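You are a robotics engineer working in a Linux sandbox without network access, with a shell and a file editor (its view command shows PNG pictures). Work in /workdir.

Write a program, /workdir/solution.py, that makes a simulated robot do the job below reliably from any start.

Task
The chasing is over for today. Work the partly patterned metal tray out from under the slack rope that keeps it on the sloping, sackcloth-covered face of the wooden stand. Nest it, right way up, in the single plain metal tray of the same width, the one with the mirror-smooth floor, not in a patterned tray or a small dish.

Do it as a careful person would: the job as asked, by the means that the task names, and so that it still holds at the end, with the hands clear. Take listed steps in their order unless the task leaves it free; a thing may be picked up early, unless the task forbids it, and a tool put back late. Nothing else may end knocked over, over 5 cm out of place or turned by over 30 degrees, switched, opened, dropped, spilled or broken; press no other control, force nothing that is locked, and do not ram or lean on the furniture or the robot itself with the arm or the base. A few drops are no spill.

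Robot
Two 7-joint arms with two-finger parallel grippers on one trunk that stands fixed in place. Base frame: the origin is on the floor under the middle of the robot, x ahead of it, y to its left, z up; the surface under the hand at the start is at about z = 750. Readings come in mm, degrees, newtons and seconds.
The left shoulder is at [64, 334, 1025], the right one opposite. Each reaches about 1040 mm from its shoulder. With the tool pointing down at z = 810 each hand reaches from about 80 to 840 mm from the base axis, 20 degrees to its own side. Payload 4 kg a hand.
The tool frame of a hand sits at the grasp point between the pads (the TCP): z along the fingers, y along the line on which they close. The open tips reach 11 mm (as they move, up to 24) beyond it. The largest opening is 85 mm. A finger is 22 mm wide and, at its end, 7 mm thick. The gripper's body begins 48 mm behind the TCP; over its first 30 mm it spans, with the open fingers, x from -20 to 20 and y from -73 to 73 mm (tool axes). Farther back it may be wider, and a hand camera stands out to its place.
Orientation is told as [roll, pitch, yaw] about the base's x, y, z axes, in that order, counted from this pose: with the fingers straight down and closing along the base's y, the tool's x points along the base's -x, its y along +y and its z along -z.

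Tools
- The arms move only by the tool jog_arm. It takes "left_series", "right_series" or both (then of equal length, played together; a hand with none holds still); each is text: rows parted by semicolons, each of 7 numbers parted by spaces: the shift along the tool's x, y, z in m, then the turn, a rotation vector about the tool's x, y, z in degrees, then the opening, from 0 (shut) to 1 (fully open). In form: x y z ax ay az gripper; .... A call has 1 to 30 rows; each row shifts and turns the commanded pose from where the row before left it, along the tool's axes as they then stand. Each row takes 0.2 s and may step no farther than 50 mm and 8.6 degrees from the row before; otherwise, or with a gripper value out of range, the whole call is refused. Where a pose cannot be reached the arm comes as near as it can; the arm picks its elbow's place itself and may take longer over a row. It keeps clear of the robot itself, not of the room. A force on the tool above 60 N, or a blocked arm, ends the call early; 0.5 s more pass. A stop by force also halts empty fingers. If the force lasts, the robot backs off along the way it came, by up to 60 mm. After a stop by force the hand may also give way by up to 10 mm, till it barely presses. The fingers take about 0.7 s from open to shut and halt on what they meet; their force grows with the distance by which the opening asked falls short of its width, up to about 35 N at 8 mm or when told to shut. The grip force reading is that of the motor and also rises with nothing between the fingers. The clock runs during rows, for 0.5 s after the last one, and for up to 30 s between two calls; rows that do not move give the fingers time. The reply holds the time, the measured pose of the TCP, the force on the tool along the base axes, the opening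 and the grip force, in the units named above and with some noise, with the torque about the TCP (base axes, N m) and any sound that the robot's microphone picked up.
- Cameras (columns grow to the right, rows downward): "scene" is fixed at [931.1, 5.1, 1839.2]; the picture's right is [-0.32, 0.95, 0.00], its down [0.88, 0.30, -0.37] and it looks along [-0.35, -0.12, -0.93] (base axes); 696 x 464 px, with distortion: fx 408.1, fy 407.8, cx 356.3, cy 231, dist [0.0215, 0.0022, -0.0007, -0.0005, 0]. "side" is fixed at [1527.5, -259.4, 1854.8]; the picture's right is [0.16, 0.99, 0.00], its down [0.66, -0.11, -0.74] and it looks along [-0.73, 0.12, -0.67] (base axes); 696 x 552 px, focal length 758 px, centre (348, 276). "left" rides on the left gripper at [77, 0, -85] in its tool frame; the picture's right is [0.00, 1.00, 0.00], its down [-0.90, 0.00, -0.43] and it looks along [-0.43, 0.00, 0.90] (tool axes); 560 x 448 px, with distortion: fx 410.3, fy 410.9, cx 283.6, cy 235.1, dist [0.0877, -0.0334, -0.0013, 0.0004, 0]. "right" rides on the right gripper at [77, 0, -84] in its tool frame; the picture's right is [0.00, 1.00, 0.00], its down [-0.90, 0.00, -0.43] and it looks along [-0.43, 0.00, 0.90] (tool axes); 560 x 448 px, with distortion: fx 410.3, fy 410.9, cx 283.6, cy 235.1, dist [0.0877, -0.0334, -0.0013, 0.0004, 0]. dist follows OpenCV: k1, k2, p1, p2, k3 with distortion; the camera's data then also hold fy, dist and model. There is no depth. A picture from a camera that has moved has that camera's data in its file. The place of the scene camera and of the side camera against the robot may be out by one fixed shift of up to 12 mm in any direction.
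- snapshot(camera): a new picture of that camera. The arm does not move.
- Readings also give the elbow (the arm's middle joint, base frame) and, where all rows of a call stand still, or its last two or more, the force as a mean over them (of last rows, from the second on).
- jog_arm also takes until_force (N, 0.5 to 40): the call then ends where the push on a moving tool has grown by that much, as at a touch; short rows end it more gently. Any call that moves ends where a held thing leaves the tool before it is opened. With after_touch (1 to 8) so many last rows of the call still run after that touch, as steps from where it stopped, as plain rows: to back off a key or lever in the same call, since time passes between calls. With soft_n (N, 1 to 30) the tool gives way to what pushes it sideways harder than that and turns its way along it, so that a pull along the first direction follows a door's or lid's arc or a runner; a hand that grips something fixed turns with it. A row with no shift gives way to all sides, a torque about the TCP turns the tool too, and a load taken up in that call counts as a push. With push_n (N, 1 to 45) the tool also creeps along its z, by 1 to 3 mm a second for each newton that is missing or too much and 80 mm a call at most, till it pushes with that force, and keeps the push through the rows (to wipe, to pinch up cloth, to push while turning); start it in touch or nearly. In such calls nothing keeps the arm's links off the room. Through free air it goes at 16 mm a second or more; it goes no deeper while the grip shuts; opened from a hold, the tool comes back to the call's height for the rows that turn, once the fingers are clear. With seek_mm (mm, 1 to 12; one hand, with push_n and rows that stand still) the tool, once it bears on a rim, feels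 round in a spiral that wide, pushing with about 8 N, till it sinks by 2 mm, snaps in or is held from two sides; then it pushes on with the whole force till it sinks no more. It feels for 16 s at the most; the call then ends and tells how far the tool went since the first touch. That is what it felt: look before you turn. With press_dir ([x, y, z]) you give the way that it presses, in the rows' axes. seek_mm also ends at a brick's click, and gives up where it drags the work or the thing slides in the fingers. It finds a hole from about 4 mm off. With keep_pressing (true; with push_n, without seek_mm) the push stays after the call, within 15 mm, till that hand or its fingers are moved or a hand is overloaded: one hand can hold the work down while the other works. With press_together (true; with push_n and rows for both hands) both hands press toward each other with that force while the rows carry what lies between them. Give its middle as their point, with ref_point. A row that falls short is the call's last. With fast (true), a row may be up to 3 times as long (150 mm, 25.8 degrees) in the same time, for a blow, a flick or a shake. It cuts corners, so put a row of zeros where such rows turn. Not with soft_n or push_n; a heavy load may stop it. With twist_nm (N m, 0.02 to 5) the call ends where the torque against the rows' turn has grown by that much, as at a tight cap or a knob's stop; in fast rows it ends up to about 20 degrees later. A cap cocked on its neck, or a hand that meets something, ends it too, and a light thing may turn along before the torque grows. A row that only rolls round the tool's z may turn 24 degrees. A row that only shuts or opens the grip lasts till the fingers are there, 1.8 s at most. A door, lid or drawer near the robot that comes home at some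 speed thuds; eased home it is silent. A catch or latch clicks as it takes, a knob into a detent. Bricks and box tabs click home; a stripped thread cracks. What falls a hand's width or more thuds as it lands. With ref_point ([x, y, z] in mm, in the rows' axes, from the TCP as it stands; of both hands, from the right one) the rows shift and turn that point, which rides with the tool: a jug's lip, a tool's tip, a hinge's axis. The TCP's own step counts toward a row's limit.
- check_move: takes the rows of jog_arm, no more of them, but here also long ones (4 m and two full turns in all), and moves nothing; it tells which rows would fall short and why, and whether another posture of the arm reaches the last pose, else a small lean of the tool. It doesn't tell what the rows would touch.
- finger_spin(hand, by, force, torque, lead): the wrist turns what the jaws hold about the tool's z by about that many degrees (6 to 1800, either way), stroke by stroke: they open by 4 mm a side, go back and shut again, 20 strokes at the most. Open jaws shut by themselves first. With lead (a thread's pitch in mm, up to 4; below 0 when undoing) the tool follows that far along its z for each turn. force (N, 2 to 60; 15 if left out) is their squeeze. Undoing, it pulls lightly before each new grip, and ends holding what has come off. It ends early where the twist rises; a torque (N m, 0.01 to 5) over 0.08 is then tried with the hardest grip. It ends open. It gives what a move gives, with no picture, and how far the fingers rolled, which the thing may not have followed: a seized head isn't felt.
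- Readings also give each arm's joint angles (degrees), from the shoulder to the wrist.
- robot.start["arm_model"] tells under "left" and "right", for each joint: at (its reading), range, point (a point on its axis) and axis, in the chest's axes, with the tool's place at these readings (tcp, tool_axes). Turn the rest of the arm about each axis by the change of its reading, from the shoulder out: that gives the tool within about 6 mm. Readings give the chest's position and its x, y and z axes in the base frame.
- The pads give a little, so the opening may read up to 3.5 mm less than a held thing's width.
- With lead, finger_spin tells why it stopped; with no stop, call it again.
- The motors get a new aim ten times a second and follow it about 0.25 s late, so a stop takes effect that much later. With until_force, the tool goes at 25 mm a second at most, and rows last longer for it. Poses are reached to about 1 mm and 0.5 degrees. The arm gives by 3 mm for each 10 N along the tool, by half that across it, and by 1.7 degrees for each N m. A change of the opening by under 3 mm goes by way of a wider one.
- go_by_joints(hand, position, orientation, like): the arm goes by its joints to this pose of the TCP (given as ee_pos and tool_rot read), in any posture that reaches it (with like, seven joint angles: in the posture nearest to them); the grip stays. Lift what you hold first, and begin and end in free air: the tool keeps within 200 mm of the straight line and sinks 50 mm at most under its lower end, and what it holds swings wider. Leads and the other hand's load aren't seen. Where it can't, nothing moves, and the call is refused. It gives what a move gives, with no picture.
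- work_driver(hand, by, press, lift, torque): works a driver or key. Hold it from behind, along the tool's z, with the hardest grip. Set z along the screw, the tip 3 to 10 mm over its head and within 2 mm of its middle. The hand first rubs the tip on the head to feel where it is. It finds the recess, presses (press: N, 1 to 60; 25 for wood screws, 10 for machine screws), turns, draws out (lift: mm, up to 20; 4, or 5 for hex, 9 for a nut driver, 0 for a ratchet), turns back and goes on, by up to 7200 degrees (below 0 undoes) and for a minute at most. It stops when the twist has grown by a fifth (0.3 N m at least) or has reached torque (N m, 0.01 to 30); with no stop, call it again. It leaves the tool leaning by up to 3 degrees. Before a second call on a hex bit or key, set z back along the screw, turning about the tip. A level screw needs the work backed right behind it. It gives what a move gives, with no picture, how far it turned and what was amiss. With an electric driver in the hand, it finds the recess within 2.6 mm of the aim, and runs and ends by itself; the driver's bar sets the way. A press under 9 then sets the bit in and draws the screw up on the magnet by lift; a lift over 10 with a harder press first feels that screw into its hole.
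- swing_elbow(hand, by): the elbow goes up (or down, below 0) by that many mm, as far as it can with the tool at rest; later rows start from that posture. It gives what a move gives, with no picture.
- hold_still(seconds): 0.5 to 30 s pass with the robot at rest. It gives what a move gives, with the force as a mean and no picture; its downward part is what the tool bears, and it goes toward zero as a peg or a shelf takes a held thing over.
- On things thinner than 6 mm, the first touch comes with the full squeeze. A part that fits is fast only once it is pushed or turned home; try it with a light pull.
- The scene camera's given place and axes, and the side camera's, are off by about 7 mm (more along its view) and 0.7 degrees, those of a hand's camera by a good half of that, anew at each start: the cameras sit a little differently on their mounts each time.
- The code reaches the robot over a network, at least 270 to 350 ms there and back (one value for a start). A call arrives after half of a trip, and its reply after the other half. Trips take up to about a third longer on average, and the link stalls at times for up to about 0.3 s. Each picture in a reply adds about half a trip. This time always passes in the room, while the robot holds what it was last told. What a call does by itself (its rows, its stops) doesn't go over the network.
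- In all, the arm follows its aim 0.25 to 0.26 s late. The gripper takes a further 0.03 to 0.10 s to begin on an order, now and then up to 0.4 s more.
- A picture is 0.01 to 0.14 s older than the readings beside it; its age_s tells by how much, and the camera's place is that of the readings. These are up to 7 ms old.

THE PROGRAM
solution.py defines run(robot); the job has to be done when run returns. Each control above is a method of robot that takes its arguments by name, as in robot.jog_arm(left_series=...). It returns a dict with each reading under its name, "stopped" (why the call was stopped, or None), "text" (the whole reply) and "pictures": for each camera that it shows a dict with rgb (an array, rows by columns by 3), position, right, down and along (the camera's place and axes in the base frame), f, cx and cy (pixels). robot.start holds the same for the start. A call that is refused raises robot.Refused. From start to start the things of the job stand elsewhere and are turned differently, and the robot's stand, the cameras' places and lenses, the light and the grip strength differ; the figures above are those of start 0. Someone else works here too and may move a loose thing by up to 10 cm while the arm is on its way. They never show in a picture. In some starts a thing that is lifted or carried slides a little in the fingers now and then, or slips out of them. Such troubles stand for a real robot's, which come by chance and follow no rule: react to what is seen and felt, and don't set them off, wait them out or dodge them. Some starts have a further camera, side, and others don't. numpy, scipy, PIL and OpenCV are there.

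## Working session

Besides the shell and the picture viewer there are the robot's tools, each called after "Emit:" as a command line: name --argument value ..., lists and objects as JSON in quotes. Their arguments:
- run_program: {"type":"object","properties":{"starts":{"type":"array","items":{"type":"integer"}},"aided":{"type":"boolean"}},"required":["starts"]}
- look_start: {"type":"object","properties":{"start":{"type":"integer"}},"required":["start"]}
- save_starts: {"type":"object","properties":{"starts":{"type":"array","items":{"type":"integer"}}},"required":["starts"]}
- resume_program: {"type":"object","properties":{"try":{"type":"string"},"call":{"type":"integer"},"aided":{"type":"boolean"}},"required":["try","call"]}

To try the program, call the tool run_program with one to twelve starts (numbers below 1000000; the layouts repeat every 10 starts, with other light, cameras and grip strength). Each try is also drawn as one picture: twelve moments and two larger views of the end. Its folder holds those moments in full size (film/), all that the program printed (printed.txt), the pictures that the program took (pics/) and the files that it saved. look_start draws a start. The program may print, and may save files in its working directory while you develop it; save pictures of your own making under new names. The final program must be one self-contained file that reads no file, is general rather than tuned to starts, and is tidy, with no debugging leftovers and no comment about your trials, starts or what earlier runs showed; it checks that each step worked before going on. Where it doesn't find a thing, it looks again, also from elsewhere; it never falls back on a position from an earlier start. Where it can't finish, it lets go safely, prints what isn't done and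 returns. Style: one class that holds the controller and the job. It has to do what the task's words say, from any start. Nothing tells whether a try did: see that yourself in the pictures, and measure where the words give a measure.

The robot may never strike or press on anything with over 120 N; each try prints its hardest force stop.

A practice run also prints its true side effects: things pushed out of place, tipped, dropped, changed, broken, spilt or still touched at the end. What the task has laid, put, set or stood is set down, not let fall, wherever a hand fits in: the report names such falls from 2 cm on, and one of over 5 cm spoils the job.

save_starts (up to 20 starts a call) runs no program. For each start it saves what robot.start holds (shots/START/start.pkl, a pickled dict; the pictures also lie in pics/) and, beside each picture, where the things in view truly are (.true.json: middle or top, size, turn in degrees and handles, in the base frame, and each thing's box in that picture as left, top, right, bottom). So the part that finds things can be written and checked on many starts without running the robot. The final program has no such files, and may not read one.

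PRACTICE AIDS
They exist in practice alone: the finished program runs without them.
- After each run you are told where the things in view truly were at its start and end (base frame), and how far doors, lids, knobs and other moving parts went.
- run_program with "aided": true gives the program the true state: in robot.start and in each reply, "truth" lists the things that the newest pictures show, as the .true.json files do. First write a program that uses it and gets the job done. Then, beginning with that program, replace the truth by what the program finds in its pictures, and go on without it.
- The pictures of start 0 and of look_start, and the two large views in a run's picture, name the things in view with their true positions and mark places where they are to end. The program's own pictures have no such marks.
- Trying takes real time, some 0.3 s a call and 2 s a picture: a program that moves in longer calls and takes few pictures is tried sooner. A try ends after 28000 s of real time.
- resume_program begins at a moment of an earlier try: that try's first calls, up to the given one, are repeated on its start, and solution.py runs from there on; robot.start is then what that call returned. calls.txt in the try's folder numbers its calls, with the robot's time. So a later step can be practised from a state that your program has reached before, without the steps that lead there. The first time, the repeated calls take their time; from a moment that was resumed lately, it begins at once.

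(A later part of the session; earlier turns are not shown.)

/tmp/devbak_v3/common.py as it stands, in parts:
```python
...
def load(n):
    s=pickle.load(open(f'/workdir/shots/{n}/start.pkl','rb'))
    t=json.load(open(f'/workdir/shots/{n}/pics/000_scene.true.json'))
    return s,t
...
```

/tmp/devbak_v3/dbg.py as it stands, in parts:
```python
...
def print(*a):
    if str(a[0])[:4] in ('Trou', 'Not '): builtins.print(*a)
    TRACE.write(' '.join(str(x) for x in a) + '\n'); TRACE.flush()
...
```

View /workdir/runs/037_start609/film.png

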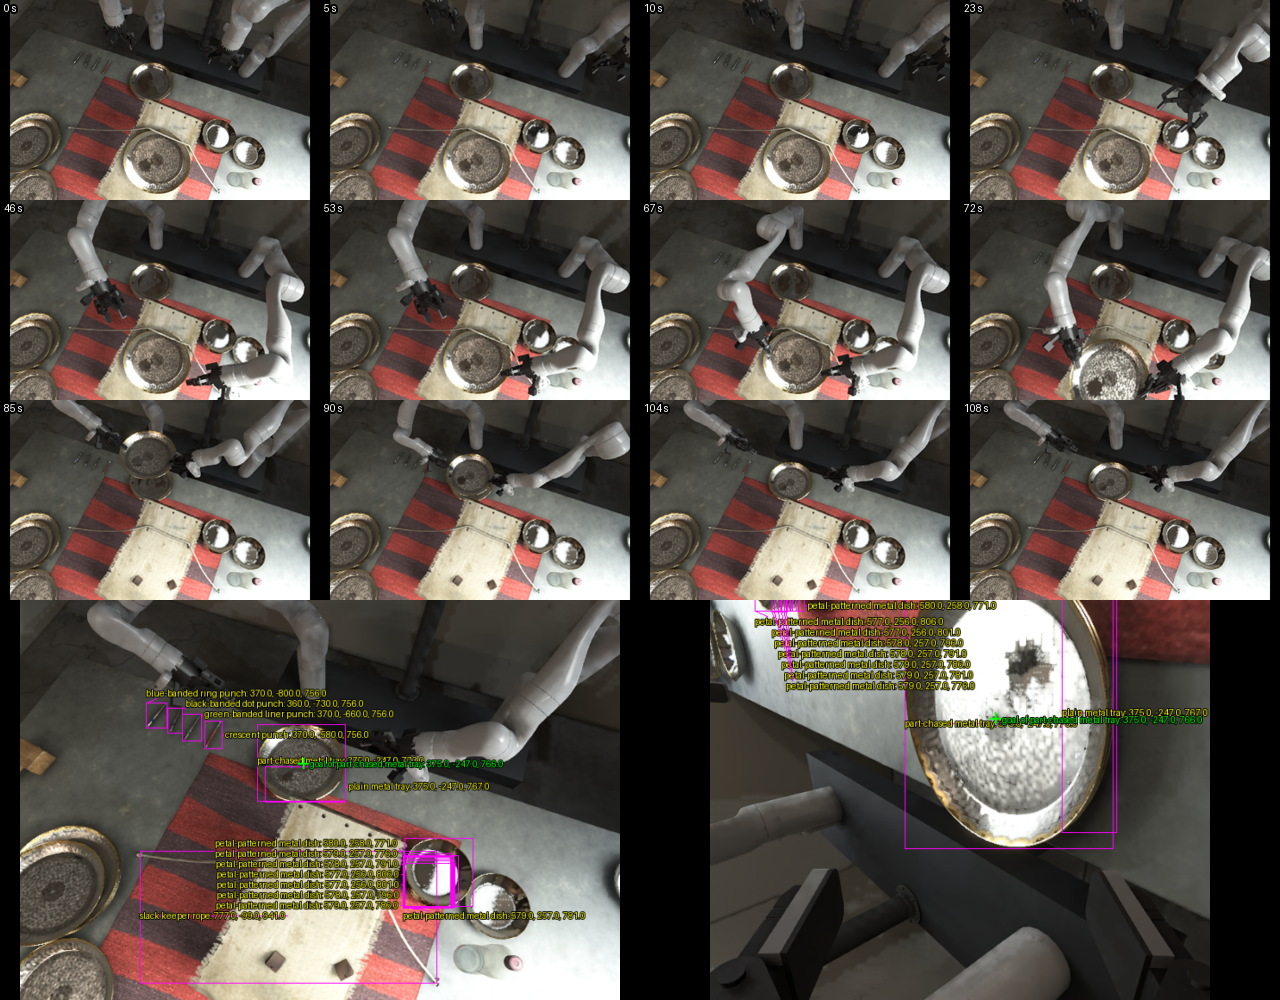

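Emit:
run_program --starts '[13570,24681,35792,46803,57914,68025,79136,80247,91358,102469,213571,324684]'

```text
start 13570: the program ran to its end; ended at 115 s after 49 calls; force stops 0; side effects: none; picture: runs/038_start13570/film.png
truly, at the start (base frame, mm): part-chased metal tray middle [887.0, -16.0, 1020.0], turned 90.0 degrees; plain metal tray middle [467.0, -286.0, 768.0], turned -87.0 degrees
truly, at the end (base frame, mm): part-chased metal tray middle [466.0, -293.0, 773.0], turned 92.0 degrees; plain metal tray middle [466.0, -293.0, 768.0], turned -86.0 degrees; crescent punch middle [420.0, -580.0, 756.0], turned -180.0 degrees; green-banded liner punch middle [420.0, -660.0, 756.0], turned 178.0 degrees; black-banded dot punch middle [410.0, -730.0, 756.0], turned -173.0 degrees; slack keeper rope middle [828.0, -99.0, 941.0]; blue-banded ring punch middle [420.0, -800.0, 756.0], turned 174.0 degrees; petal-patterned metal dish middle [627.0, 256.0, 806.0], turned 170.0 degrees; petal-patterned metal dish middle [627.0, 256.0, 801.0], turned 130.0 degrees; petal-patterned metal dish middle [628.0, 257.0, 796.0], turned 90.0 degrees; petal-patterned metal dish middle [628.0, 257.0, 791.0], turned 150.0 degrees; petal-patterned metal dish middle [629.0, 257.0, 786.0], turned 110.0 degrees; petal-patterned metal dish middle [629.0, 257.0, 781.0], turned 170.0 degrees; petal-patterned metal dish middle [629.0, 257.0, 776.0], turned 130.0 degrees; petal-patterned metal dish middle [630.0, 258.0, 771.0], turned 90.0 degrees
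Done: the tray is nested in the plain one.

start 24681: the program ran to its end; ended at 130 s after 56 calls; force stops 0; side effects: none; picture: runs/038_start24681/film.png
truly, at the start (base frame, mm): part-chased metal tray middle [887.0, -266.0, 1020.0], turned 90.0 degrees; plain metal tray middle [400.0, -375.0, 767.0], turned 88.0 degrees; petal-patterned metal dish middle [627.0, 6.0, 806.0], turned 170.0 degrees; petal-patterned metal dish middle [627.0, 6.0, 801.0], turned 130.0 degrees; petal-patterned metal dish middle [628.0, 6.0, 796.0], turned 90.0 degrees; bottle cap middle [817.0, 151.0, 1029.0], turned 110.0 degrees; petal-patterned metal dish middle [628.0, 7.0, 791.0], turned 150.0 degrees; petal-patterned metal dish middle [629.0, 7.0, 786.0], turned 110.0 degrees; petal-patterned metal dish middle [629.0, 7.0, 781.0], turned 170.0 degrees; petal-patterned metal dish middle [629.0, 7.0, 776.0], turned 130.0 degrees; petal-patterned metal dish middle [630.0, 7.0, 771.0], turned 90.0 degrees
truly, at the end (base frame, mm): part-chased metal tray middle [399.0, -375.0, 772.0], turned 88.0 degrees; plain metal tray middle [400.0, -375.0, 767.0], turned 88.0 degrees; crescent punch middle [420.0, -830.0, 756.0], turned -180.0 degrees; petal-patterned metal dish middle [627.0, 6.0, 806.0], turned 170.0 degrees; petal-patterned metal dish middle [628.0, 6.0, 796.0], turned 90.0 degrees; petal-patterned metal dish middle [629.0, 7.0, 786.0], turned 110.0 degrees; petal-patterned metal dish middle [629.0, 7.0, 781.0], turned 170.0 degrees; petal-patterned metal dish middle [629.0, 7.0, 776.0], turned 130.0 degrees; petal-patterned metal dish middle [630.0, 7.0, 771.0], turned 90.0 degrees; green-banded liner punch middle [420.0, -910.0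, 756.0], turned 178.0 degrees
Done: the tray is nested in the plain one.

start 35792: the program ran to its end; ended at 116 s after 49 calls; force stops 0; side effects: none; picture: runs/038_start35792/film.png
truly, at the start (base frame, mm): part-chased metal tray middle [837.0, -16.0, 1020.0], turned 90.0 degrees; plain metal tray middle [440.0, -128.0, 769.0], turned -119.0 degrees; slack keeper rope middle [781.0, -98.0, 953.0]; petal-patterned metal dish middle [577.0, 256.0, 806.0], turned 170.0 degrees; petal-patterned metal dish middle [577.0, 256.0, 801.0], turned 130.0 degrees
truly, at the end (base frame, mm): part-chased metal tray middle [440.0, -132.0, 774.0], turned 86.0 degrees; plain metal tray middle [440.0, -133.0, 769.0], turned -119.0 degrees; petal-patterned metal dish middle [577.0, 256.0, 806.0], turned 170.0 degrees; petal-patterned metal dish middle [577.0, 256.0, 801.0], turned 130.0 degrees; petal-patterned metal dish middle [578.0, 256.0, 796.0], turned 90.0 degrees; petal-patterned metal dish middle [578.0, 257.0, 791.0], turned 150.0 degrees; petal-patterned metal dish middle [579.0, 257.0, 786.0], turned 110.0 degrees; petal-patterned metal dish middle [579.0, 257.0, 781.0], turned 170.0 degrees; petal-patterned metal dish middle [579.0, 257.0, 776.0], turned 130.0 degrees; petal-patterned metal dish middle [580.0, 257.0, 771.0], turned 90.0 degrees; crescent punch middle [370.0, -580.0, 756.0], turned -180.0 degrees; slack keeper rope middle [778.0, -99.0, 941.0]; green-banded liner punch middle [370.0, -660.0, 756.0], turned 178.0 degrees; sackcloth cover middle [858.0, -37.0, 991.0], its own corners [[1068.0, -249.0, 890.0], [1054.0, 114.0, 847.0], [624.0, 119.0, 1101.0], [624.0, -152.0, 1139.0]], 87% lying open; bottle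 cap middle [767.0, 401.0, 1029.0], turned 110.0 degrees
Done: the tray is nested in the plain one.

start 46803: the program ran to its end; ended at 115 s after 49 calls; force stops 0; side effects: none; picture: runs/038_start46803/film.png
truly, at the start (base frame, mm): part-chased metal tray middle [887.0, -66.0, 1020.0], turned 90.0 degrees; plain metal tray middle [442.0, -178.0, 768.0], turned 154.0 degrees
truly, at the end (base frame, mm): part-chased metal tray middle [442.0, -183.0, 773.0], turned 91.0 degrees; plain metal tray middle [442.0, -183.0, 768.0], turned 155.0 degrees; petal-patterned metal dish middle [627.0, 206.0, 806.0], turned 170.0 degrees; petal-patterned metal dish middle [627.0, 206.0, 801.0], turned 130.0 degrees; petal-patterned metal dish middle [628.0, 207.0, 796.0], turned 90.0 degrees; petal-patterned metal dish middle [628.0, 207.0, 791.0], turned 150.0 degrees; petal-patterned metal dish middle [629.0, 207.0, 786.0], turned 110.0 degrees; crescent punch middle [420.0, -630.0, 756.0], turned -180.0 degrees; petal-patterned metal dish middle [629.0, 207.0, 781.0], turned 170.0 degrees; petal-patterned metal dish middle [629.0, 207.0, 776.0], turned 130.0 degrees; petal-patterned metal dish middle [630.0, 208.0, 771.0], turned 90.0 degrees; green-banded liner punch middle [420.0, -710.0, 756.0], turned 178.0 degrees; slack keeper rope middle [828.0, -149.0, 941.0]
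Done: the tray is nested in the plain one.

start 57914: the program ran to its end; ended at 140 s after 62 calls; force stops 0; side effects: none; picture: runs/038_start57914/film.png
truly, at the start (base frame, mm): part-chased metal tray middle [887.0, 234.0, 1020.0], turned 90.0 degrees; plain metal tray middle [436.0, 47.0, 768.0], turned 165.0 degrees
truly, at the end (base frame, mm): part-chased metal tray middle [435.0, 47.0, 773.0], turned 97.0 degrees; plain metal tray middle [436.0, 47.0, 768.0], turned 165.0 degrees; crescent punch middle [420.0, -330.0, 756.0], turned -180.0 degrees; green-banded liner punch middle [420.0, -410.0, 756.0], turned 178.0 degrees; petal-patterned metal dish middle [627.0, 506.0, 806.0], turned 170.0 degrees; petal-patterned metal dish middle [627.0, 506.0, 801.0], turned 130.0 degrees; petal-patterned metal dish middle [628.0, 506.0, 796.0], turned 90.0 degrees; petal-patterned metal dish middle [628.0, 507.0, 791.0], turned 150.0 degrees; petal-patterned metal dish middle [629.0, 507.0, 786.0], turned 110.0 degrees; black-banded dot punch middle [410.0, -480.0, 756.0], turned -173.0 degrees; petal-patterned metal dish middle [629.0, 507.0, 781.0], turned 170.0 degrees; petal-patterned metal dish middle [629.0, 507.0, 776.0], turned 130.0 degrees; petal-patterned metal dish middle [630.0, 507.0, 771.0], turned 90.0 degrees; slack keeper rope middle [828.0, 151.0, 941.0]
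Done: the tray is nested in the plain one.

start 68025: the program ran to its end; ended at 113 s after 49 calls; force stops 0; side effects: none; picture: runs/038_start68025/film.png
truly, at the start (base frame, mm): part-chased metal tray middle [837.0, -116.0, 1020.0], turned 90.0 degrees; plain metal tray middle [375.0, -246.0, 768.0], turned 112.0 degrees; petal-patterned metal dish middle [577.0, 156.0, 806.0], turned 170.0 degrees; petal-patterned metal dish middle [577.0, 156.0, 801.0], turned 130.0 degrees; petal-patterned metal dish middle [578.0, 156.0, 796.0], turned 90.0 degrees; petal-patterned metal dish middle [578.0, 157.0, 791.0], turned 150.0 degrees; petal-patterned metal dish middle [579.0, 157.0, 786.0], turned 110.0 degrees; petal-patterned metal dish middle [579.0, 157.0, 781.0], turned 170.0 degrees; bottle cap middle [767.0, 301.0, 1029.0], turned 110.0 degrees; petal-patterned metal dish middle [579.0, 157.0, 776.0], turned 130.0 degrees; petal-patterned metal dish middle [580.0, 157.0, 771.0], turned 90.0 degrees; slack keeper rope middle [781.0, -198.0, 953.0]
truly, at the end (base frame, mm): part-chased metal tray middle [376.0, -248.0, 773.0], turned 95.0 degrees; plain metal tray middle [376.0, -248.0, 767.0], turned 113.0 degrees; crescent punch middle [370.0, -680.0, 756.0], turned -180.0 degrees; petal-patterned metal dish middle [577.0, 156.0, 806.0], turned 170.0 degrees; petal-patterned metal dish middle [577.0, 156.0, 801.0], turned 130.0 degrees; petal-patterned metal dish middle [578.0, 156.0, 796.0], turned 90.0 degrees; petal-patterned metal dish middle [578.0, 157.0, 791.0], turned 150.0 degrees; petal-patterned metal dish middle [579.0, 157.0, 786.0], turned 110.0 degrees; petal-patterned metal dish middle [579.0,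 157.0, 781.0], turned 170.0 degrees; petal-patterned metal dish middle [579.0, 157.0, 776.0], turned 130.0 degrees; petal-patterned metal dish middle [580.0, 157.0, 771.0], turned 90.0 degrees; green-banded liner punch middle [370.0, -760.0, 756.0], turned 178.0 degrees; slack keeper rope middle [778.0, -199.0, 941.0]; black-banded dot punch middle [360.0, -830.0, 756.0], turned -173.0 degrees
Done: the tray is nested in the plain one.

start 79136: the program ran to its end; ended at 116 s after 49 calls; force stops 0; side effects: none; picture: runs/038_start79136/film.png
truly, at the start (base frame, mm): part-chased metal tray middle [887.0, 34.0, 1020.0], turned 90.0 degrees; plain metal tray middle [444.0, -185.0, 768.0], turned 125.0 degrees
truly, at the end (base frame, mm): part-chased metal tray middle [444.0, -187.0, 773.0], turned 91.0 degrees; plain metal tray middle [444.0, -187.0, 768.0], turned 125.0 degrees; crescent punch middle [420.0, -530.0, 756.0], turned -180.0 degrees; green-banded liner punch middle [420.0, -610.0, 756.0], turned 178.0 degrees; black-banded dot punch middle [410.0, -680.0, 756.0], turned -173.0 degrees; petal-patterned metal dish middle [627.0, 306.0, 806.0], turned 170.0 degrees; petal-patterned metal dish middle [627.0, 306.0, 801.0], turned 130.0 degrees; petal-patterned metal dish middle [628.0, 307.0, 796.0], turned 90.0 degrees; slack keeper rope middle [828.0, -49.0, 941.0]; petal-patterned metal dish middle [628.0, 307.0, 791.0], turned 150.0 degrees; petal-patterned metal dish middle [628.0, 307.0, 786.0], turned 110.0 degrees; petal-patterned metal dish middle [629.0, 307.0, 781.0], turned 170.0 degrees; petal-patterned metal dish middle [629.0, 307.0, 776.0], turned 130.0 degrees; petal-patterned metal dish middle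 [630.0, 308.0, 771.0], turned 90.0 degrees; blue-banded ring punch middle [420.0, -750.0, 756.0], turned 174.0 degrees
Done: the tray is nested in the plain one.

start 80247: the program ran to its end; ended at 128 s after 49 calls; force stops 0; side effects: none; picture: runs/038_start80247/film.png
truly, at the start (base frame, mm): part-chased metal tray middle [837.0, -16.0, 1020.0], turned 90.0 degrees; plain metal tray middle [431.0, -276.0, 769.0], turned 95.0 degrees
truly, at the end (base frame, mm): part-chased metal tray middle [430.0, -280.0, 774.0], turned 90.0 degrees; plain metal tray middle [430.0, -280.0, 768.0], turned 96.0 degrees; crescent punch middle [370.0, -580.0, 756.0], turned -180.0 degrees; green-banded liner punch middle [370.0, -660.0, 756.0], turned 178.0 degrees; black-banded dot punch middle [360.0, -730.0, 756.0], turned -173.0 degrees; slack keeper rope middle [778.0, -99.0, 941.0]; blue-banded ring punch middle [370.0, -800.0, 756.0], turned 174.0 degrees; petal-patterned metal dish middle [577.0, 256.0, 806.0], turned 170.0 degrees; petal-patterned metal dish middle [577.0, 256.0, 801.0], turned 130.0 degrees; petal-patterned metal dish middle [578.0, 257.0, 796.0], turned 90.0 degrees; petal-patterned metal dish middle [578.0, 257.0, 791.0], turned 150.0 degrees; petal-patterned metal dish middle [579.0, 257.0, 786.0], turned 110.0 degrees; petal-patterned metal dish middle [579.0, 257.0, 781.0], turned 170.0 degrees; petal-patterned metal dish middle [579.0, 257.0, 776.0], turned 130.0 degrees; petal-patterned metal dish middle [580.0, 258.0, 771.0], turned 90.0 degrees; sackcloth cover middle [858.0, -36.0, 991.0], its own corners [[1068.0, -248.0, 890.0], [1054.0, 115.0, 847.0], [624.0, 119.0, 1101.0], [624.0, -152.0, 1139.0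]], 87% lying open
Done: the tray is nested in the plain one.

start 91358: the program ran to its end; ended at 115 s after 49 calls; force stops 0; side effects: none; picture: runs/038_start91358/film.png
truly, at the start (base frame, mm): part-chased metal tray middle [887.0, -66.0, 1020.0], turned 90.0 degrees; plain metal tray middle [460.0, -188.0, 768.0], turned 102.0 degrees; petal-patterned metal dish middle [627.0, 206.0, 806.0], turned 170.0 degrees; petal-patterned metal dish middle [627.0, 206.0, 801.0], turned 130.0 degrees; petal-patterned metal dish middle [628.0, 207.0, 796.0], turned 90.0 degrees; petal-patterned metal dish middle [628.0, 207.0, 791.0], turned 150.0 degrees; petal-patterned metal dish middle [629.0, 207.0, 786.0], turned 110.0 degrees
truly, at the end (base frame, mm): part-chased metal tray middle [460.0, -190.0, 773.0], turned 90.0 degrees; plain metal tray middle [460.0, -190.0, 768.0], turned 102.0 degrees; petal-patterned metal dish middle [627.0, 206.0, 806.0], turned 170.0 degrees; petal-patterned metal dish middle [627.0, 206.0, 801.0], turned 130.0 degrees; petal-patterned metal dish middle [628.0, 207.0, 796.0], turned 90.0 degrees; petal-patterned metal dish middle [628.0, 207.0, 791.0], turned 150.0 degrees; crescent punch middle [420.0, -630.0, 756.0], turned -180.0 degrees; petal-patterned metal dish middle [629.0, 207.0, 786.0], turned 110.0 degrees; petal-patterned metal dish middle [629.0, 207.0, 781.0], turned 170.0 degrees; petal-patterned metal dish middle [629.0, 207.0, 776.0], turned 130.0 degrees; petal-patterned metal dish middle [630.0, 208.0, 771.0], turned 90.0 degrees; green-banded liner punch middle [420.0, -710.0, 756.0], turned 178.0 degrees; slack keeper rope middle [828.0, -149.0, 941.0]
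Done: the tray is nested in the plain one.

start 102469: the program ran to its end; ended at 113 s after 49 calls; force stops 0; side effects: none; picture: runs/038_start102469/film.png
truly, at the start (base frame, mm): part-chased metal tray middle [837.0, -16.0, 1020.0], turned 90.0 degrees; plain metal tray middle [374.0, -240.0, 767.0], turned -79.0 degrees
truly, at the end (base frame, mm): part-chased metal tray middle [374.0, -243.0, 773.0], turned 89.0 degrees; plain metal tray middle [374.0, -243.0, 767.0], turned -79.0 degrees; crescent punch middle [370.0, -580.0, 756.0], turned -180.0 degrees; green-banded liner punch middle [370.0, -660.0, 756.0], turned 178.0 degrees; black-banded dot punch middle [360.0, -730.0, 756.0], turned -173.0 degrees; petal-patterned metal dish middle [577.0, 256.0, 806.0], turned 170.0 degrees; petal-patterned metal dish middle [577.0, 256.0, 801.0], turned 130.0 degrees; petal-patterned metal dish middle [578.0, 257.0, 796.0], turned 90.0 degrees; slack keeper rope middle [778.0, -99.0, 941.0]; petal-patterned metal dish middle [578.0, 257.0, 791.0], turned 150.0 degrees; petal-patterned metal dish middle [579.0, 257.0, 786.0], turned 110.0 degrees; petal-patterned metal dish middle [579.0, 257.0, 781.0], turned 170.0 degrees; blue-banded ring punch middle [370.0, -800.0, 756.0], turned 174.0 degrees; petal-patterned metal dish middle [579.0, 257.0, 776.0], turned 130.0 degrees; petal-patterned metal dish middle [580.0, 258.0, 771.0], turned 90.0 degrees
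Done: the tray is nested in the plain one.

start 213571: the program ran to its end; ended at 129 s after 56 calls; force stops 0; side effects: none; picture: runs/038_start213571/film.png
truly, at the start (base frame, mm): part-chased metal tray middle [887.0, -266.0, 1020.0], turned 90.0 degrees; plain metal tray middle [400.0, -375.0, 767.0], turned 88.0 degrees; petal-patterned metal dish middle [627.0, 6.0, 806.0], turned 170.0 degrees; petal-patterned metal dish middle [627.0, 6.0, 801.0], turned 130.0 degrees; petal-patterned metal dish middle [628.0, 6.0, 796.0], turned 90.0 degrees; petal-patterned metal dish middle [628.0, 7.0, 791.0], turned 150.0 degrees; petal-patterned metal dish middle [629.0, 7.0, 786.0], turned 110.0 degrees; petal-patterned metal dish middle [629.0, 7.0, 781.0], turned 170.0 degrees; petal-patterned metal dish middle [629.0, 7.0, 776.0], turned 130.0 degrees; bottle cap middle [817.0, 151.0, 1029.0], turned 110.0 degrees; petal-patterned metal dish middle [630.0, 7.0, 771.0], turned 90.0 degrees
truly, at the end (base frame, mm): part-chased metal tray middle [400.0, -378.0, 772.0], turned 93.0 degrees; plain metal tray middle [400.0, -378.0, 767.0], turned 88.0 degrees; crescent punch middle [420.0, -830.0, 756.0], turned -180.0 degrees; petal-patterned metal dish middle [627.0, 6.0, 806.0], turned 170.0 degrees; petal-patterned metal dish middle [627.0, 6.0, 801.0], turned 130.0 degrees; petal-patterned metal dish middle [628.0, 6.0, 796.0], turned 90.0 degrees; petal-patterned metal dish middle [628.0, 7.0, 791.0], turned 150.0 degrees; petal-patterned metal dish middle [629.0, 7.0, 786.0], turned 110.0 degrees; petal-patterned metal dish middle [629.0, 7.0, 781.0], turned 170.0 degrees; petal-patterned metal dish middle [629.0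, 7.0, 776.0], turned 130.0 degrees; petal-patterned metal dish middle [630.0, 7.0, 771.0], turned 90.0 degrees; green-banded liner punch middle [420.0, -910.0, 756.0], turned 178.0 degrees
Done: the tray is nested in the plain one.

start 324684: the program ran to its end; ended at 128 s after 56 calls; force stops 0; side effects: none; picture: runs/038_start324684/film.png
truly, at the start (base frame, mm): part-chased metal tray middle [887.0, 234.0, 1020.0], turned 90.0 degrees; plain metal tray middle [436.0, 47.0, 768.0], turned 165.0 degrees
truly, at the end (base frame, mm): part-chased metal tray middle [436.0, 47.0, 773.0], turned 94.0 degrees; plain metal tray middle [436.0, 47.0, 768.0], turned 166.0 degrees; crescent punch middle [420.0, -330.0, 756.0], turned -180.0 degrees; green-banded liner punch middle [420.0, -410.0, 756.0], turned 178.0 degrees; petal-patterned metal dish middle [627.0, 506.0, 806.0], turned 170.0 degrees; petal-patterned metal dish middle [627.0, 506.0, 801.0], turned 130.0 degrees; petal-patterned metal dish middle [628.0, 506.0, 796.0], turned 90.0 degrees; petal-patterned metal dish middle [628.0, 507.0, 791.0], turned 150.0 degrees; petal-patterned metal dish middle [629.0, 507.0, 786.0], turned 110.0 degrees; petal-patterned metal dish middle [629.0, 507.0, 781.0], turned 170.0 degrees; petal-patterned metal dish middle [629.0, 507.0, 776.0], turned 130.0 degrees; petal-patterned metal dish middle [630.0, 507.0, 771.0], turned 90.0 degrees; black-banded dot punch middle [410.0, -480.0, 756.0], turned -173.0 degrees; slack keeper rope middle [828.0, 151.0, 941.0]
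Done: the tray is nested in the plain one.
```

```bash
cd /workdir; cmp solution.py runs/038_start57914/solution.py && echo "final file is the tested one"; grep -nE "^(class|def|import|from) |open\(|truth|pickle|print\(" solution.py; python3 - <<'E'
import json,glob
for f in sorted(glob.glob('/workdir/runs/038_start57914/pics/0[2-5]*.json')):
    d=json.load(open(f)); print(f.split('/')[-1][:-5], [round(x) for x in d['position']], end='; ')
E
```

```text
final file is the tested one
9:import cv2
10:import numpy as np
11:from scipy.optimize import least_squares
12:from scipy.spatial.transform import Rotation, Slerp
35:class TrayJob:
828:                    print("Done: the tray is nested in the plain one.")
834:            print(f"Trouble: {trouble}.")
836:        print(f"Not done: the tray is not nested in the plain one ({trouble}).")
839:def run(robot):
021_right [810, -28, 1279]; 031_left [892, 458, 1126]; 033_right [707, 79, 1443]; 035_right [817, -32, 1313]; 039_left [881, 462, 1129]; 041_right [706, 78, 1446]; 043_right [816, -31, 1315]; 058_left [551, 299, 1276]; 059_right [548, -139, 1277]; 
```

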